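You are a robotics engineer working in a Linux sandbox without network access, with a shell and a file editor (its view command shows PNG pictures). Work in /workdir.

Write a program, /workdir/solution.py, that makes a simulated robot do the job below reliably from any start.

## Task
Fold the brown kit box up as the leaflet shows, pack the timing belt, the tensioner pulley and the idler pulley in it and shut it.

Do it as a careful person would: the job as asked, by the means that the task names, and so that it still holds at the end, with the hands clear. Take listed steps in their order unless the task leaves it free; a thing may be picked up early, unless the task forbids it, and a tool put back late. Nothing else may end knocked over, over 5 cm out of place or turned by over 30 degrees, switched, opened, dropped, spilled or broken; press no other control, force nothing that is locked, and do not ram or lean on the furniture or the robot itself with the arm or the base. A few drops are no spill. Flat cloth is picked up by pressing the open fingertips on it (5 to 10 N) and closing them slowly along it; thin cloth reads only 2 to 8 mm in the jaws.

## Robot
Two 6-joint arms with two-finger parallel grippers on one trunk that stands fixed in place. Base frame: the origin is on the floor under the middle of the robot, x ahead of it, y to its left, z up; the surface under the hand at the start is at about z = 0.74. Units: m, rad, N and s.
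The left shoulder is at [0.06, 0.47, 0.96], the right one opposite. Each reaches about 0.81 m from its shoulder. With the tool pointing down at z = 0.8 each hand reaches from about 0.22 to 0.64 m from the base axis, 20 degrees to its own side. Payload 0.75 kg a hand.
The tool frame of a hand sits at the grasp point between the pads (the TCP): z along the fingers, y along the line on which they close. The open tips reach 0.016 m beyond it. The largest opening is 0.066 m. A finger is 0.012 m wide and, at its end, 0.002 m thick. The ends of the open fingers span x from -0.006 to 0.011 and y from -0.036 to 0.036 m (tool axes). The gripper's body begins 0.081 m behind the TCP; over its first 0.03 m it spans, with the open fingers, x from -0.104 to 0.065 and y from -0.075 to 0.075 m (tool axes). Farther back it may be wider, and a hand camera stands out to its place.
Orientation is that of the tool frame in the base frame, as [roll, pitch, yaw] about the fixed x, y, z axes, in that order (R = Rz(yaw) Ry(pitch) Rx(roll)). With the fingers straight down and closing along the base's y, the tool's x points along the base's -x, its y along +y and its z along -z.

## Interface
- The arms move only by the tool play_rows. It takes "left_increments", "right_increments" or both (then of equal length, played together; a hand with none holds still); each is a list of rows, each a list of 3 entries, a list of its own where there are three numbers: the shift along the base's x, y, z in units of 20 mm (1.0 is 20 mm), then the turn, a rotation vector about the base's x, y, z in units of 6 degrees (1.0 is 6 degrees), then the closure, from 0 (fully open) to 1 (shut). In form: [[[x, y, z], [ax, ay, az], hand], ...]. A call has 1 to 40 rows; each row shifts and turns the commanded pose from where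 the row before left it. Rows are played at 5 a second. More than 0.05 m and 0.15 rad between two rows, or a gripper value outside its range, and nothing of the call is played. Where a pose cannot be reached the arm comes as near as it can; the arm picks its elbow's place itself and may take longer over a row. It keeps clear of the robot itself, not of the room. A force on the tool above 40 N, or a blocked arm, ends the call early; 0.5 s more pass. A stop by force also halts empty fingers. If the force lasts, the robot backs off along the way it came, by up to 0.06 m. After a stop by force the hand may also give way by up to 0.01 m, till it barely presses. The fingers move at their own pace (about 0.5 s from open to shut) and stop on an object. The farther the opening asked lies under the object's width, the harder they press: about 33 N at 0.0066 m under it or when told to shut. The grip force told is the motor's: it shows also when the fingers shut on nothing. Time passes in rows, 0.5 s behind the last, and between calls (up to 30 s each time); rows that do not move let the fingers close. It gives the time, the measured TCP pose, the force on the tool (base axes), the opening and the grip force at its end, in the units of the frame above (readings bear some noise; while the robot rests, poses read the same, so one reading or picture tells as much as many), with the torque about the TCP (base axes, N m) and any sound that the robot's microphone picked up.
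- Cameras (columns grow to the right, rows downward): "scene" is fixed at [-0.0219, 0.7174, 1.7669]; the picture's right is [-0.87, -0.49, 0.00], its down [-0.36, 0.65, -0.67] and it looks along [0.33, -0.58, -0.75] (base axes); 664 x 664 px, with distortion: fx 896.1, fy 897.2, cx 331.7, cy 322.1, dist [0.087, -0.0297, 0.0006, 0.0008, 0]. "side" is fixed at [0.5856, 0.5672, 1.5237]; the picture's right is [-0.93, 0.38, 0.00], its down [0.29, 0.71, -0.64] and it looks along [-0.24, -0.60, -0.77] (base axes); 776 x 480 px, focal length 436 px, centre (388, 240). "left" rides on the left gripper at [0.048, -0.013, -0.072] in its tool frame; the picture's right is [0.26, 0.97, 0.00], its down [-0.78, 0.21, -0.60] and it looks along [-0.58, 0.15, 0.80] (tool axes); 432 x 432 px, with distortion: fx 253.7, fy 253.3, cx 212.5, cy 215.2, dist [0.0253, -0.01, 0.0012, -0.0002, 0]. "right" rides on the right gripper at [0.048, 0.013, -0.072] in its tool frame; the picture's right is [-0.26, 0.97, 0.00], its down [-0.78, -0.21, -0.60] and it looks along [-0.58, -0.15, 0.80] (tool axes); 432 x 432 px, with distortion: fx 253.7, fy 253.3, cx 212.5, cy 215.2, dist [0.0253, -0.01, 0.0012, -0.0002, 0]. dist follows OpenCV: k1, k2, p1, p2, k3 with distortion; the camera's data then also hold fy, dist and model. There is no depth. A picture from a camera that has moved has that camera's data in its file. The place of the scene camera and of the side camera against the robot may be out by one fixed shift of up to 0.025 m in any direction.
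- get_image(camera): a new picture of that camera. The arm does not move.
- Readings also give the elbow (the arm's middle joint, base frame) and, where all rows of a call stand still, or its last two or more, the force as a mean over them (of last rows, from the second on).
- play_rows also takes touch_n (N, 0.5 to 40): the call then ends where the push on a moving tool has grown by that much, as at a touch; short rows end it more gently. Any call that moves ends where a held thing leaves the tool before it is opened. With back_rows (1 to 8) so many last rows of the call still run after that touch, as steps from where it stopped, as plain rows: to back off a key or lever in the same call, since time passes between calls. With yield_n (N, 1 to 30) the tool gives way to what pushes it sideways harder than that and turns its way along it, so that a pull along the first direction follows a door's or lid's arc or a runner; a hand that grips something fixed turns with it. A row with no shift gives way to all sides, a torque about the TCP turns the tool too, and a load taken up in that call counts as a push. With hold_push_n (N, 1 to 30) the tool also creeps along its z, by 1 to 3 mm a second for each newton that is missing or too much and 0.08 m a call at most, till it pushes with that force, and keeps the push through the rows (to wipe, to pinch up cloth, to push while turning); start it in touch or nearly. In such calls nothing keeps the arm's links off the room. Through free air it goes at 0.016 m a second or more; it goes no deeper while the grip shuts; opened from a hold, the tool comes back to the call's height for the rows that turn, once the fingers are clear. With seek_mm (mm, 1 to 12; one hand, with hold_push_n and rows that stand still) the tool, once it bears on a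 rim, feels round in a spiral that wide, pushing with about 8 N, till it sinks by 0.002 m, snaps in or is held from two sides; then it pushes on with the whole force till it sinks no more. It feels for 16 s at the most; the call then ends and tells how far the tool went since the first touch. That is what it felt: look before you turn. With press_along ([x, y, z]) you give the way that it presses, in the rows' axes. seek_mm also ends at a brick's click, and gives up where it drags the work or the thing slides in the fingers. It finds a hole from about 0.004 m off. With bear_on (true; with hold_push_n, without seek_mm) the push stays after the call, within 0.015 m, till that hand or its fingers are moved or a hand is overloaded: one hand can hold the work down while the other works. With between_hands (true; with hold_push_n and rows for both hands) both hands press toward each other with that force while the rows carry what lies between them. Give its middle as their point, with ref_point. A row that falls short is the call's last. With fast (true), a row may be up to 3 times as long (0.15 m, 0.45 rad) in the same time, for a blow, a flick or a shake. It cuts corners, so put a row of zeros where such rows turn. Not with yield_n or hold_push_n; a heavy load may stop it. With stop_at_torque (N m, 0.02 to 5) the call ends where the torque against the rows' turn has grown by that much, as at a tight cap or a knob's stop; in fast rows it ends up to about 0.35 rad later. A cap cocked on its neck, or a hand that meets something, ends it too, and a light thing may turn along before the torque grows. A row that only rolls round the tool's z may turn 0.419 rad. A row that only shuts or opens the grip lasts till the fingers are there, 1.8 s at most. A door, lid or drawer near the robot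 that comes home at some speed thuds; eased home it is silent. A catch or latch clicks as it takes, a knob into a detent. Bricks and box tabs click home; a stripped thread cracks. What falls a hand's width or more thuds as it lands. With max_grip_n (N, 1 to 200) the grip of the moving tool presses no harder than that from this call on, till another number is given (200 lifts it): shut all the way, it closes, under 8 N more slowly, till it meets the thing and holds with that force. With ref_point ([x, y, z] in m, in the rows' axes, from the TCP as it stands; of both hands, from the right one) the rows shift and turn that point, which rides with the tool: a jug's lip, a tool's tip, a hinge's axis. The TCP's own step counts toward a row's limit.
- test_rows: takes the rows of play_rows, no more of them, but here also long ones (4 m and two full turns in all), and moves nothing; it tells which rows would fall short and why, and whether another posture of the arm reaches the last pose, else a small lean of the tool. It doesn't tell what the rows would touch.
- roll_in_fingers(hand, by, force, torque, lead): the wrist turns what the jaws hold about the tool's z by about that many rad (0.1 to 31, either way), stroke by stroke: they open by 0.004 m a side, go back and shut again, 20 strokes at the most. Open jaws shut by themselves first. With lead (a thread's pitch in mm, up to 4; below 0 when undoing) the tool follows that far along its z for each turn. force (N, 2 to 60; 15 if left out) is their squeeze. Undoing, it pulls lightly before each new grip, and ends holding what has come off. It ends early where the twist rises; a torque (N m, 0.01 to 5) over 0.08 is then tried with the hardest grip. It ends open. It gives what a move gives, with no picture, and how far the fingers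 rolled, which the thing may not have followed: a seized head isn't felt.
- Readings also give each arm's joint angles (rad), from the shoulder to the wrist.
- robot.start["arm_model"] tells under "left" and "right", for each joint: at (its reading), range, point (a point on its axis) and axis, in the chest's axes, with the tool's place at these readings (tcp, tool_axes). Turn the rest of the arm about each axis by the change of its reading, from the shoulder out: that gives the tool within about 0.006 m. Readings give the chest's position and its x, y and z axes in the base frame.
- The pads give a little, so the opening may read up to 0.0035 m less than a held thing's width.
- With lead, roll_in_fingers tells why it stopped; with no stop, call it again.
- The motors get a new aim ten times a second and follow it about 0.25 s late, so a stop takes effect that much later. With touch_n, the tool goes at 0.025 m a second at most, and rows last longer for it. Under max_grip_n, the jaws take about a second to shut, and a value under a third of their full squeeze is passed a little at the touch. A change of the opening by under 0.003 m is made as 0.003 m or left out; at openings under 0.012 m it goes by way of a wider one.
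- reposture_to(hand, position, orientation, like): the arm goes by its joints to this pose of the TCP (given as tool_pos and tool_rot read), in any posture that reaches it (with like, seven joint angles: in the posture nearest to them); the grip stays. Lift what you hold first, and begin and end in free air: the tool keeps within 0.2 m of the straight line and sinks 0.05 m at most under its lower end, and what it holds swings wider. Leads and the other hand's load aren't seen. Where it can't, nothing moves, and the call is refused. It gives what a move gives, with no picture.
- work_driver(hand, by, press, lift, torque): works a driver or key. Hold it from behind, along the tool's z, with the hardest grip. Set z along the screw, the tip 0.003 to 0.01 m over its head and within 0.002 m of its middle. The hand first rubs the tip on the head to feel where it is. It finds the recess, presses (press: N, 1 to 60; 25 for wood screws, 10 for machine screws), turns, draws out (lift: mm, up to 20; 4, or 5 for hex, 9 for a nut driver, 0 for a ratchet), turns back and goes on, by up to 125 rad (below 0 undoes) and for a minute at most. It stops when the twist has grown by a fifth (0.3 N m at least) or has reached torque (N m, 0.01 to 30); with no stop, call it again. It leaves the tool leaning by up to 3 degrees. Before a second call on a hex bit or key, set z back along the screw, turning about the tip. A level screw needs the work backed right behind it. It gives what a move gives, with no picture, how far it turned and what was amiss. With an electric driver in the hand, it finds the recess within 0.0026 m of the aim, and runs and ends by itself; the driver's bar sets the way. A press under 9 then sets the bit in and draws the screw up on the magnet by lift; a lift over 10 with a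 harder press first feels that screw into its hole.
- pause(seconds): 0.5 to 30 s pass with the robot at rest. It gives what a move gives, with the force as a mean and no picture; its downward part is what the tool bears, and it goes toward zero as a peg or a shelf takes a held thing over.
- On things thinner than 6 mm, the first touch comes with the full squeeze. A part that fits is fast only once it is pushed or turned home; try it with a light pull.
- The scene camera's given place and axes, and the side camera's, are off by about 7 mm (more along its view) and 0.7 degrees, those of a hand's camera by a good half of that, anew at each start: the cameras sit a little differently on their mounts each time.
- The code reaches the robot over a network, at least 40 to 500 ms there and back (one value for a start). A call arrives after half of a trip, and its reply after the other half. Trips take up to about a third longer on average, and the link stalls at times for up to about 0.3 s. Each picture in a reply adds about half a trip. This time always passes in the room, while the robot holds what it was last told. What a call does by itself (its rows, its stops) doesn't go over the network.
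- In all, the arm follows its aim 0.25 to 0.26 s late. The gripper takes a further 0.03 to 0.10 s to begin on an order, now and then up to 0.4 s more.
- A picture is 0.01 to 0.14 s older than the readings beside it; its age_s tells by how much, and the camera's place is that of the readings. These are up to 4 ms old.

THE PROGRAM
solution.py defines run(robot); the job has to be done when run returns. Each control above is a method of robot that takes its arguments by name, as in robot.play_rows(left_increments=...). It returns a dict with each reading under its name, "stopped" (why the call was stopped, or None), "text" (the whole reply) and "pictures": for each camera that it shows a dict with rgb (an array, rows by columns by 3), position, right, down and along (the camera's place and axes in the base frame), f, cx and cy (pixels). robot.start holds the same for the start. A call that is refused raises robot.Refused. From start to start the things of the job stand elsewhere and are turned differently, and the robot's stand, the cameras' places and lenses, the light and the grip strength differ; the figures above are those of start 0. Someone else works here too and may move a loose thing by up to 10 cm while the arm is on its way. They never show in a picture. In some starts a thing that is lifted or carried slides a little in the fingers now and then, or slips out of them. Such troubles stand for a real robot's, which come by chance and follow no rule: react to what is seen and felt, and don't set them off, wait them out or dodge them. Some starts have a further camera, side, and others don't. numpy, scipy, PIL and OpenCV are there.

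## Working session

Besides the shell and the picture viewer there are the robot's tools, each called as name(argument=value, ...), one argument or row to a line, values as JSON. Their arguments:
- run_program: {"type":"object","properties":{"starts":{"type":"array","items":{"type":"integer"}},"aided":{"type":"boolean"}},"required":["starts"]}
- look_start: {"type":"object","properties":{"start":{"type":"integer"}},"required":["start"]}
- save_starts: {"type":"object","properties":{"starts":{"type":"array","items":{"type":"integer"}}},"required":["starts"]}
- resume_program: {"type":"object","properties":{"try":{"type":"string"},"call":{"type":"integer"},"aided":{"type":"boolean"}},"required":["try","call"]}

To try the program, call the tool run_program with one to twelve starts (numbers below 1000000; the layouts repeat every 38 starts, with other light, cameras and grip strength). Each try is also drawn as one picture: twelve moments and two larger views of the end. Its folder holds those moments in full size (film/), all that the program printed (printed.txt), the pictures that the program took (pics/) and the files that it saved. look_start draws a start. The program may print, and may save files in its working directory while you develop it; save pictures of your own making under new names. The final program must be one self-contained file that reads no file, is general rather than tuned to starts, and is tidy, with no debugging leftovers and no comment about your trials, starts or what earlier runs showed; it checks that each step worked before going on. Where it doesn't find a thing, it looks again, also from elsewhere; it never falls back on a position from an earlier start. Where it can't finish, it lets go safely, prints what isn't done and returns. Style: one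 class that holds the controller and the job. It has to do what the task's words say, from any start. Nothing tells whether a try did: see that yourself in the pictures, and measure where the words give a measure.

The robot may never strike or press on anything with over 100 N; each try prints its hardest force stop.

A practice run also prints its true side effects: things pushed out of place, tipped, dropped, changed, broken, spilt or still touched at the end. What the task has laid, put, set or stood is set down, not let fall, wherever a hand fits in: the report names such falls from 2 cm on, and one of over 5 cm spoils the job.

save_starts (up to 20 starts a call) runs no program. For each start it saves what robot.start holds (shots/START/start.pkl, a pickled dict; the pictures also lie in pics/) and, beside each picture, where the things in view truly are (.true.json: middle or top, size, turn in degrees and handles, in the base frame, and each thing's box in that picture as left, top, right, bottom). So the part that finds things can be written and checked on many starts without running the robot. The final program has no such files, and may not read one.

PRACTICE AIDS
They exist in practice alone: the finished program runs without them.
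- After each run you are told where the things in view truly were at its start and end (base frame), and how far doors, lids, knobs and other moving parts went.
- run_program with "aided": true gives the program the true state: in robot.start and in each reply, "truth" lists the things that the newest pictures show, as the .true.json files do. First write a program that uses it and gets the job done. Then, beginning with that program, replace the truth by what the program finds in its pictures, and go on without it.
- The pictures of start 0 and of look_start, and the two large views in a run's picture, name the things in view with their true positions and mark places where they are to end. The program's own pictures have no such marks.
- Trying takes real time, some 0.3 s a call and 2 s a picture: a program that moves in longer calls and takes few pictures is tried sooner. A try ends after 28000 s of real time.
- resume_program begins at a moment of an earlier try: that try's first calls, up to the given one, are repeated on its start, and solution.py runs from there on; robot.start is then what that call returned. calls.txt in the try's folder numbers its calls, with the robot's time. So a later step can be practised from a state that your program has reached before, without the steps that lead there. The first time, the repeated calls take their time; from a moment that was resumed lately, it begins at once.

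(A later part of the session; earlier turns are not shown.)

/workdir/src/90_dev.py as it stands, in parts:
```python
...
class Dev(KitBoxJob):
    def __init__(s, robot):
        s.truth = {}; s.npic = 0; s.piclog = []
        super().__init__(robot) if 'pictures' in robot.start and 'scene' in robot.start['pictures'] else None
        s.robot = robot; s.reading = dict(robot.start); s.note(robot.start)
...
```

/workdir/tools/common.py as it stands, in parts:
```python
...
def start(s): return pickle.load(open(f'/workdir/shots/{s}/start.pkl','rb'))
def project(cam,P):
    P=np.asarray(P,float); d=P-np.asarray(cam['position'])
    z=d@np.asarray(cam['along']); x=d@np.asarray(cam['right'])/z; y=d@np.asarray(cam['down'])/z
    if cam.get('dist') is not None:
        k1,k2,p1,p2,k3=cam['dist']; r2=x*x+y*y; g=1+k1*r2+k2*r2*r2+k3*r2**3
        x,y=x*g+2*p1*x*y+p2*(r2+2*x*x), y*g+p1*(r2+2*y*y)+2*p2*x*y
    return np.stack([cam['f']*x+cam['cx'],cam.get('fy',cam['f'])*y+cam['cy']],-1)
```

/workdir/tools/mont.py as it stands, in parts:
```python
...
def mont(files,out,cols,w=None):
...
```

resume_program(
  try="021_start1",
  call=50,
  aided=true,
)

```text
start 1: the program ran to its end; ended at 130 s after 20 calls; force stops 2, the hardest at 55 N; side effects: none; picture: runs/024_start1/film.png
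truly, at the start (base frame, m): brown kit box middle [0.435, -0.091, 0.741], turned -3.0 degrees; timing belt middle [0.381, 0.353, 0.751], turned -1.0 degrees; brown kit box inside top [0.435, -0.089, 0.743], turned -3.0 degrees; tensioner pulley middle [0.606, -0.284, 0.751], turned -124.0 degrees; idler pulley middle [0.423, -0.333, 0.751], turned -152.0 degrees; brown kit box left front ear middle [0.308, -0.201, 0.741], turned to -0.0 degrees (shut 90.0, open 0.0); brown kit box wall top middle [0.427, -0.234, 0.741], turned to -0.0 degrees (shut 90.0, open 0.0); brown kit box front wall middle [0.428, -0.207, 0.741], turned to -0.0 degrees (shut 90.0, open 0.0); brown kit box inner wall middle [0.425, -0.261, 0.741], turned to 0.0 degrees (shut 90.0, open 0.0); brown kit box left side middle [0.315, -0.084, 0.741], turned to 0.0 degrees (shut 90.0, open 0.0); brown kit box left back ear middle [0.322, 0.031, 0.741], turned to 0.0 degrees (shut 90.0, open 0.0); brown kit box right front ear middle [0.549, -0.216, 0.741], turned to -0.0 degrees (shut 90.0, open 0.0); brown kit box left lid wing middle [0.339, 0.145, 0.741], turned to 0.0 degrees (shut 90.0, open 0.0); brown kit box right side middle [0.556, -0.098, 0.741], turned to 0.0 degrees (shut 90.0, open 0.0); brown kit box back wall middle [0.442, 0.024, 0.741], turned to -0.0 degrees (shut 90.0, open 0.0); brown kit box lid middle [0.449, 0.135, 0.741], turned to 0.0 degrees (shut 90.0, open 0.0)
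truly, at the end (base frame, m): brown kit box middle [0.442, -0.089, 0.745], turned -2.0 degrees; timing belt middle [0.381, 0.353, 0.751], turned -1.0 degrees; brown kit box inside top [0.442, -0.087, 0.747], turned -2.0 degrees; tensioner pulley middle [0.606, -0.284, 0.751], turned -124.0 degrees; idler pulley middle [0.423, -0.333, 0.751], turned -152.0 degrees; brown kit box left front ear middle [0.328, -0.198, 0.773], turned to 29.8 degrees (shut 90.0, open 0.0); brown kit box front wall middle [0.439, -0.205, 0.746], turned to -7.2 degrees (shut 90.0, open 0.0); brown kit box left side middle [0.325, -0.085, 0.756], turned to 27.5 degrees (shut 90.0, open 0.0); brown kit box right side middle [0.563, -0.092, 0.745], turned to 0.0 degrees (shut 90.0, open 0.0); brown kit box wall top middle [0.438, -0.232, 0.744], turned to 1.5 degrees (shut 90.0, open 0.0); brown kit box inner wall middle [0.437, -0.259, 0.743], turned to 1.5 degrees (shut 90.0, open 0.0); brown kit box back wall middle [0.446, 0.027, 0.742], turned to 1.1 degrees (shut 90.0, open 0.0); brown kit box right front ear middle [0.559, -0.21, 0.749], turned to 0.0 degrees (shut 90.0, open 0.0); brown kit box left back ear middle [0.328, 0.03, 0.752], turned to 0.0 degrees (shut 90.0, open 0.0); brown kit box right back ear middle [0.566, 0.023, 0.742], turned to 1.3 degrees (shut 90.0, open 0.0); brown kit box lid middle [0.449, 0.137, 0.741], turned to 0.8 degrees (shut 90.0, open 0.0)
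truly, parts that move: brown kit box left front ear turns from 90 (shut) to 0 (open) degrees: -0 at the start, -0 to 57.6 on the way, 29.8 at the end; brown kit box wall top turns from 90 (shut) to 0 (open) degrees: -0 at the start, -0 to 5.8 on the way, 1.5 at the end; brown kit box front wall turns from 90 (shut) to 0 (open) degrees: -0 at the start, -20.2 to -0 on the way, -7.2 at the end; brown kit box inner wall turns from 90 (shut) to 0 (open) degrees: 0 at the start, 0 to 7.8 on the way, 1.5 at the end; brown kit box left side turns from 90 (shut) to 0 (open) degrees: 0 at the start, 0 to 65.1 on the way, 27.5 at the end; brown kit box left back ear turns from 90 (shut) to 0 (open) degrees: 0 at the start, 0 to 0 on the way, 0 at the end; brown kit box right front ear turns from 90 (shut) to 0 (open) degrees: -0 at the start, -0 to -0 on the way, 0 at the end; brown kit box left lid wing turns from 90 (shut) to 0 (open) degrees: 0 at the start, 0 to 0 on the way, 0 at the end
p: tip [-131.2  -99.3   12.5] F [1.9 1.4 0.4] box [ 5. -0.  1.] -0 t0 | 1.6 48.6
0.002 32.7
('up', 10): tip [-129.1  -99.3   18.5] F [-3.4  0.4  0.1] box [ 5. -0.  1.] -0 t0 | 11.0 48.3
      err [ 1.2 -0.3 -0.9] [-2.5  3.  23.9]
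('up', 20): tip [-125.4  -99.2   24.2] F [-2.4 -0.3  1.7] box [ 5. -0.  1.] -0 t0 | 20.9 48.4
      err [ 1.3 -0.2 -0.9] [-1.7  2.5 23.3]
('up', 30): tip [-121.5  -99.3   29.3] F [-3.8 -0.5  1.1] box [ 5. -0.  1.] -0 t0 | 30.0 48.2
      err [ 0.6 -0.4 -0.6] [-2.2  1.6 24.2]
('up', 45): tip [-113.4  -99.3   35.2] F [-5.3 -1.5  1.7] box [ 5. -0.  1.] -0 t0 | 44.9 48.5
      err [ 0.5 -0.4 -0.4] [-1.9  2.3 24.3]
   >> stops so far: 1, the hardest at 42 N | stopped in row 3 (right hand): the force on the tool passed its limit at 42 N (the readings are from after the stop); the commanded pose is now the measured one
stopped: stopped in row 3 (right hand): the force on the tool passed its limit at 42 N (the readings are from after the stop); the commanded pose is now the measured one
('up', 60): tip [-101.9  -98.4   49.3] F [-0.8 -1.2  7.1] box [ 8. -1.  8.] -0 t3 | 57.2 48.4
      err [ 2.5  0.8 11.2] [-1.3  1.8  2.5]
   >> stops so far: 2, the hardest at 55 N | stopped in row 4 (right hand): the force on the tool passed its limit at 55 N (the readings are from after the stop); the commanded pose is now the measured one
stopped: stopped in row 4 (right hand): the force on the tool passed its limit at 55 N (the readings are from after the stop); the commanded pose is now the measured one
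('up', 75): tip [-93.1 -97.1  66.2] F [-0.3  1.   5.5] box [13. -2. 23.] -1 t2 | 65.1 49.6
      err [ 1.2  2.  28.8] [-1.5  4.1  2.6]
   >> stops so far: 2, the hardest at 55 N
('down', 60): tip [-96.4 -96.8  55.5] F [-5.4 -6.2 24.5] box [16.  0. 20.] -1 t1 | 57.0 49.0
      err [ 7.8  2.  16.7] [-2.4  1.1  1.7]
   >> stops so far: 2, the hardest at 55 N
('down', 45): tip [-109.9  -98.3   40.5] F [ 4.2  0.1 -3.8] box [8. 3. 5.] 2 t1 | 42.8 45.6
      err [3.9 0.6 4.9] [-0.4  2.5  1.9]
   >> stops so far: 2, the hardest at 55 N
('down', 30): tip [-118.6  -98.5   35.2] F [ 3.4  1.  -2.8] box [7. 3. 5.] 2 t2 | 27.6 45.1
      err [3.4 0.3 5.2] [-1.1  2.4  1.2]
   >> stops so far: 2, the hardest at 55 N
open: tip [-118.8  -98.7   34.9] F [ 1.1 -0.4 -2.7] box [7. 3. 5.] 2 t2 | 27.5 29.7
   >> stops so far: 2, the hardest at 55 N
out: tip [ -97.5 -137.7   73. ] F [-0.9  0.8 -2.7] box [10.  2.  5.] 2 t2 | 27.5 29.8
   >> stops so far: 2, the hardest at 55 N
```

View /workdir/start0/pics/000_side.png

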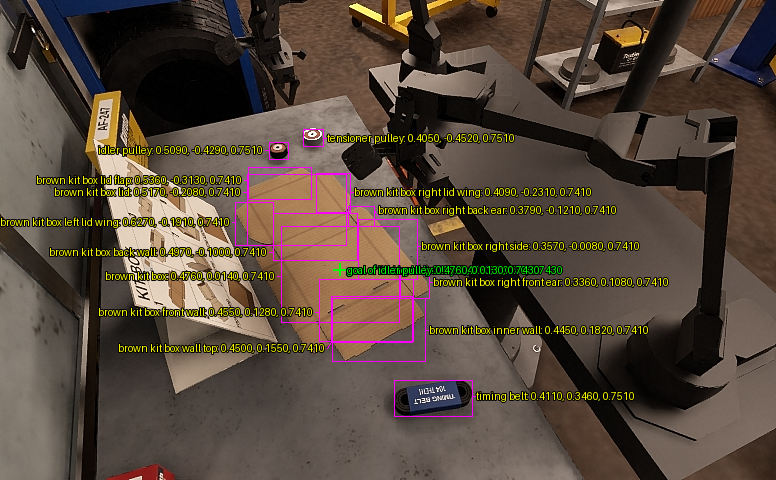

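View /workdir/runs/024_start1/film.png

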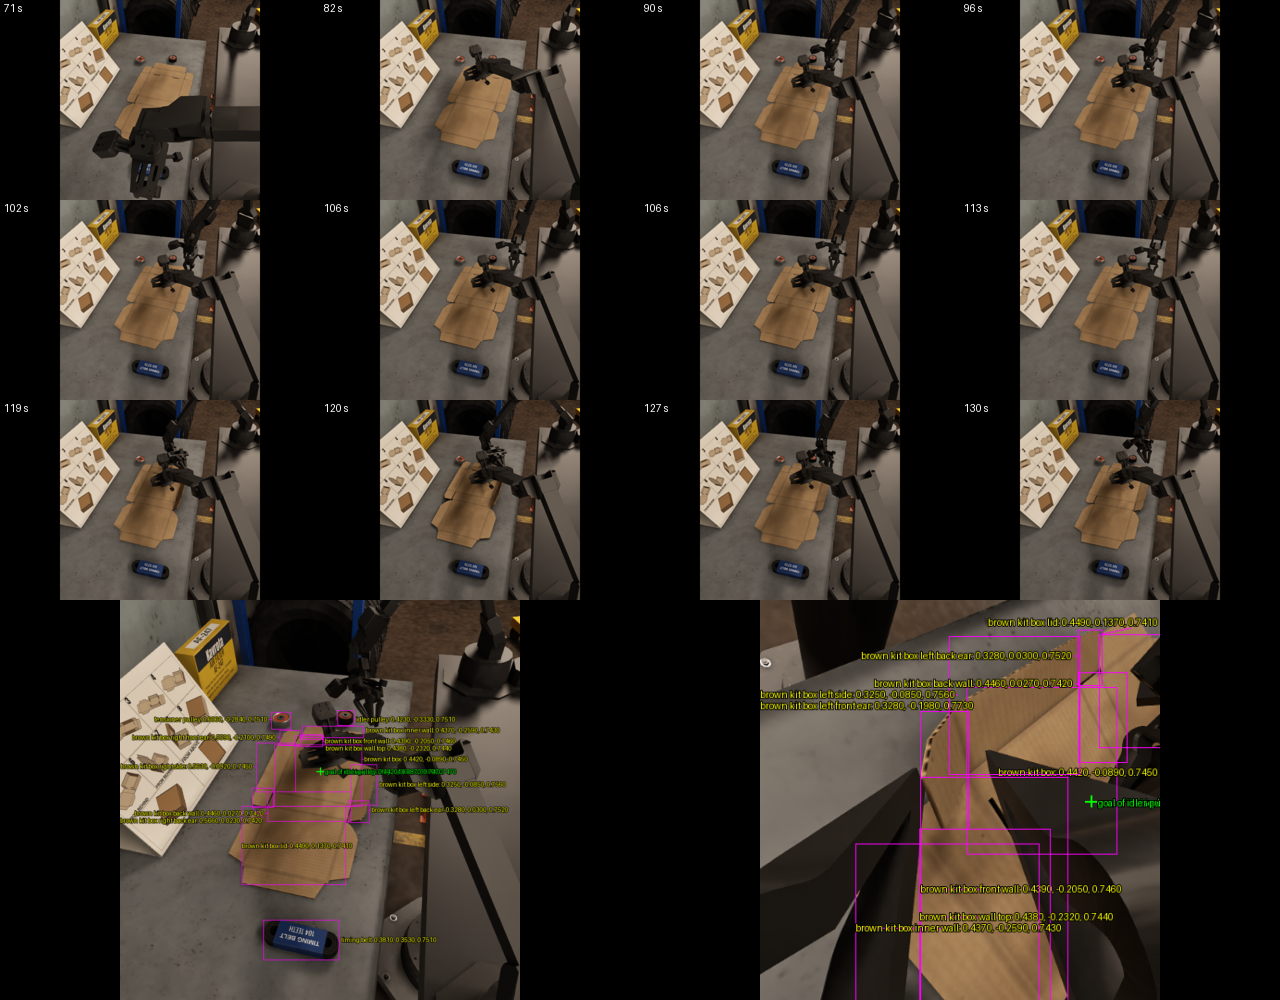

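```bash
cd /workdir && ls runs/024_start1/pics runs/024_start1/film v | head -80; cat runs/024_start1/printed.txt | head -20
```

```text
runs/024_start1/film:
00_71s.png
01_82s.png
02_90s.png
03_96s.png
04_102s.png
05_106s.png
06_106s.png
07_113s.png
08_119s.png
09_120s.png
10_127s.png
11_130s.png

runs/024_start1/pics:
067_scene.json
067_scene.png
081_scene.json
081_scene.png
082_right.json
082_right.png

v:
a.png
b.png
err.pkl
template.png
in: tip [-132.5 -104.4    9.4] F [-2.9 -2.1  1.6] box [ 5. -0.  1.] -0 t0 | 0.0 40.5
grip: tip [-131.2  -99.3   12.5] F [1.9 1.4 0.4] box [ 5. -0.  1.] -0 t0 | 1.6 48.6
0.002 32.7
('up', 10): tip [-129.1  -99.3   18.5] F [-3.4  0.4  0.1] box [ 5. -0.  1.] -0 t0 | 11.0 48.3
      err [ 1.2 -0.3 -0.9] [-2.5  3.  23.9]
('up', 20): tip [-125.4  -99.2   24.2] F [-2.4 -0.3  1.7] box [ 5. -0.  1.] -0 t0 | 20.9 48.4
      err [ 1.3 -0.2 -0.9] [-1.7  2.5 23.3]
('up', 30): tip [-121.5  -99.3   29.3] F [-3.8 -0.5  1.1] box [ 5. -0.  1.] -0 t0 | 30.0 48.2
      err [ 0.6 -0.4 -0.6] [-2.2  1.6 24.2]
('up', 45): tip [-113.4  -99.3   35.2] F [-5.3 -1.5  1.7] box [ 5. -0.  1.] -0 t0 | 44.9 48.5
      err [ 0.5 -0.4 -0.4] [-1.9  2.3 24.3]
   >> stops so far: 1, the hardest at 42 N | stopped in row 3 (right hand): the force on the tool passed its limit at 42 N (the readings are from after the stop); the commanded pose is now the measured one
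stopped: stopped in row 3 (right hand): the force on the tool passed its limit at 42 N (the readings are from after the stop); the commanded pose is now the measured one
('up', 60): tip [-101.9  -98.4   49.3] F [-0.8 -1.2  7.1] box [ 8. -1.  8.] -0 t3 | 57.2 48.4
      err [ 2.5  0.8 11.2] [-1.3  1.8  2.5]
   >> stops so far: 2, the hardest at 55 N | stopped in row 4 (right hand): the force on the tool passed its limit at 55 N (the readings are from after the stop); the commanded pose is now the measured one
stopped: stopped in row 4 (right hand): the force on the tool passed its limit at 55 N (the readings are from after the stop); the commanded pose is now the measured one
('up', 75): tip [-93.1 -97.1  66.2] F [-0.3  1.   5.5] box [13. -2. 23.] -1 t2 | 65.1 49.6
      err [ 1.2  2.  28.8] [-1.5  4.1  2.6]
   >> stops so far: 2, the hardest at 55 N
```

```bash
cd /workdir && cat tools/common.py tools/mont.py; python3 - <<'E'
import json
t=json.load(open('shots/1/pics/000_scene.true.json'))
t=t if isinstance(t,list) else t.get('things',t)
for x in t: print({k:v for k,v in x.items() if k!='box'})
E
```

```text
import json,pickle,numpy as np,cv2
def truth(s):
    T={}
    for c in ['scene','side','left','right']:
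        try:
            for t in json.load(open(f'/workdir/shots/{s}/pics/000_{c}.true.json'))['things']: T[t['name']]=t
        except Exception as e: pass
    return T
def start(s): return pickle.load(open(f'/workdir/shots/{s}/start.pkl','rb'))
def project(cam,P):
    P=np.asarray(P,float); d=P-np.asarray(cam['position'])
    z=d@np.asarray(cam['along']); x=d@np.asarray(cam['right'])/z; y=d@np.asarray(cam['down'])/z
    if cam.get('dist') is not None:
        k1,k2,p1,p2,k3=cam['dist']; r2=x*x+y*y; g=1+k1*r2+k2*r2*r2+k3*r2**3
        x,y=x*g+2*p1*x*y+p2*(r2+2*x*x), y*g+p1*(r2+2*y*y)+2*p2*x*y
    return np.stack([cam['f']*x+cam['cx'],cam.get('fy',cam['f'])*y+cam['cy']],-1)
import sys,cv2,numpy as np
def mont(files,out,cols,w=None):
    ims=[cv2.imread(f) if isinstance(f,str) else f for f in files]
    if w: ims=[cv2.resize(i,(w,int(i.shape[0]*w/i.shape[1])),interpolation=cv2.INTER_AREA if w<i.shape[1] else cv2.INTER_CUBIC) for i in ims]
    H=max(i.shape[0] for i in ims);W=max(i.shape[1] for i in ims)
    rows=(len(ims)+cols-1)//cols
    M=np.zeros((rows*H,cols*W,3),np.uint8)
    for k,i in enumerate(ims):
        M[k//cols*H:k//cols*H+i.shape[0],k%cols*W:k%cols*W+i.shape[1]]=i
    cv2.imwrite(out,M)
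if __name__=='__main__':
    mont(sys.argv[4:],sys.argv[1],int(sys.argv[2]),int(sys.argv[3]) or None)
{'name': 'brown kit box', 'centre': [0.435, -0.091, 0.741], 'size': [0.193, 0.183, 0.003], 'yaw': -3.0, 'tilt': 0, 'foot_top_z': [0.74, 0.743]}
{'name': 'timing belt', 'centre': [0.381, 0.353, 0.751], 'size': [0.137, 0.043, 0.022], 'yaw': -1.0, 'tilt': 0, 'foot_top_z': [0.74, 0.762]}
{'name': 'brown kit box inside', 'top': [0.435, -0.089, 0.743], 'size': [0.166, 0.146], 'yaw': -3.0}
{'name': 'tensioner pulley', 'centre': [0.606, -0.284, 0.751], 'size': [0.054, 0.054, 0.022], 'yaw': -124.0, 'tilt': 0, 'foot_top_z': [0.74, 0.762]}
{'name': 'idler pulley', 'centre': [0.423, -0.333, 0.751], 'size': [0.048, 0.048, 0.022], 'yaw': -152.0, 'tilt': 0, 'foot_top_z': [0.74, 0.762]}
{'name': 'brown kit box left front ear', 'centre': [0.308, -0.201, 0.741], 'handles': [[0.316, -0.224, 0.741]], 'moves': 'turns', 'axis': [-1.0, 0.06, 0.0], 'pivot': [0.309, -0.172, 0.741], 'now': -0.0, 'shut_open': [90.0, 0.0]}
{'name': 'brown kit box wall top', 'centre': [0.427, -0.234, 0.741], 'moves': 'turns', 'axis': [-1.0, 0.06, 0.0], 'pivot': [0.427, -0.23, 0.741], 'now': -0.0, 'shut_open': [90.0, 0.0]}
{'name': 'brown kit box front wall', 'centre': [0.428, -0.207, 0.741], 'moves': 'turns', 'axis': [-1.0, 0.06, 0.0], 'pivot': [0.43, -0.182, 0.741], 'now': -0.0, 'shut_open': [90.0, 0.0]}
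{'name': 'brown kit box inner wall', 'centre': [0.425, -0.261, 0.741], 'handles': [[0.424, -0.276, 0.741]], 'moves': 'turns', 'axis': [-1.0, 0.06, 0.0], 'pivot': [0.426, -0.237, 0.741], 'now': 0.0, 'shut_open': [90.0, 0.0]}
{'name': 'brown kit box left side', 'centre': [0.315, -0.084, 0.741], 'moves': 'turns', 'axis': [0.06, 1.0, 0.0], 'pivot': [0.339, -0.085, 0.741], 'now': 0.0, 'shut_open': [90.0, 0.0]}
{'name': 'brown kit box left back ear', 'centre': [0.322, 0.031, 0.741], 'handles': [[0.333, 0.051, 0.741]], 'moves': 'turns', 'axis': [1.0, -0.06, 0.0], 'pivot': [0.32, 0.004, 0.741], 'now': 0.0, 'shut_open': [90.0, 0.0]}
{'name': 'brown kit box right front ear', 'centre': [0.549, -0.216, 0.741], 'handles': [[0.543, -0.238, 0.741]], 'moves': 'turns', 'axis': [-1.0, 0.06, 0.0], 'pivot': [0.551, -0.186, 0.741], 'now': -0.0, 'shut_open': [90.0, 0.0]}
{'name': 'brown kit box left lid wing', 'centre': [0.339, 0.145, 0.741], 'handles': [[0.326, 0.156, 0.741]], 'moves': 'turns', 'axis': [0.06, 1.0, 0.0], 'pivot': [0.357, 0.14, 0.741], 'now': 0.0, 'shut_open': [90.0, 0.0]}
{'name': 'brown kit box right side', 'centre': [0.556, -0.098, 0.741], 'moves': 'turns', 'axis': [-0.06, -1.0, 0.0], 'pivot': [0.532, -0.097, 0.741], 'now': 0.0, 'shut_open': [90.0, 0.0]}
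{'name': 'brown kit box back wall', 'centre': [0.442, 0.024, 0.741], 'moves': 'turns', 'axis': [1.0, -0.06, 0.0], 'pivot': [0.441, 0.0, 0.741], 'now': -0.0, 'shut_open': [90.0, 0.0]}
{'name': 'brown kit box lid', 'centre': [0.449, 0.135, 0.741], 'moves': 'turns', 'axis': [1.0, -0.06, 0.0], 'pivot': [0.444, 0.048, 0.741], 'now': 0.0, 'shut_open': [90.0, 0.0]}
```

```bash
cd /workdir && cat > tools/t7.py <<'E'
import sys; sys.path.insert(0,'tools')
from common import *; from mont import mont
ims=[]
for s in range(38):
    st=start(s); cam=st['pictures']['scene']
    xs=np.arange(0.80,0.10,-0.003); ys=np.arange(0.62,-0.62,-0.003)
    P=np.stack([*np.meshgrid(xs,ys,indexing='ij'),np.full((len(xs),len(ys)),0.74)],-1)
    px=project(cam,P).astype(np.float32)
    im=cv2.remap(cam['rgb'][...,::-1].copy(),px[...,0],px[...,1],cv2.INTER_LINEAR)
    im=cv2.convertScaleAbs(im,alpha=1.4)
    for x in (0.2,0.3,0.6,0.7): 
        r=int((0.8-x)/0.003); im[r,::6]=(0,255,255)
    im[::6,len(ys)//2]=(0,255,255)
    cv2.putText(im,str(s),(3,16),0,0.6,(255,255,255),2); ims.append(im)
mont(ims[:20],'v/a.png',4); mont(ims[20:],'v/b.png',4)
E
python3 tools/t7.py
```

```text
(no output)
```

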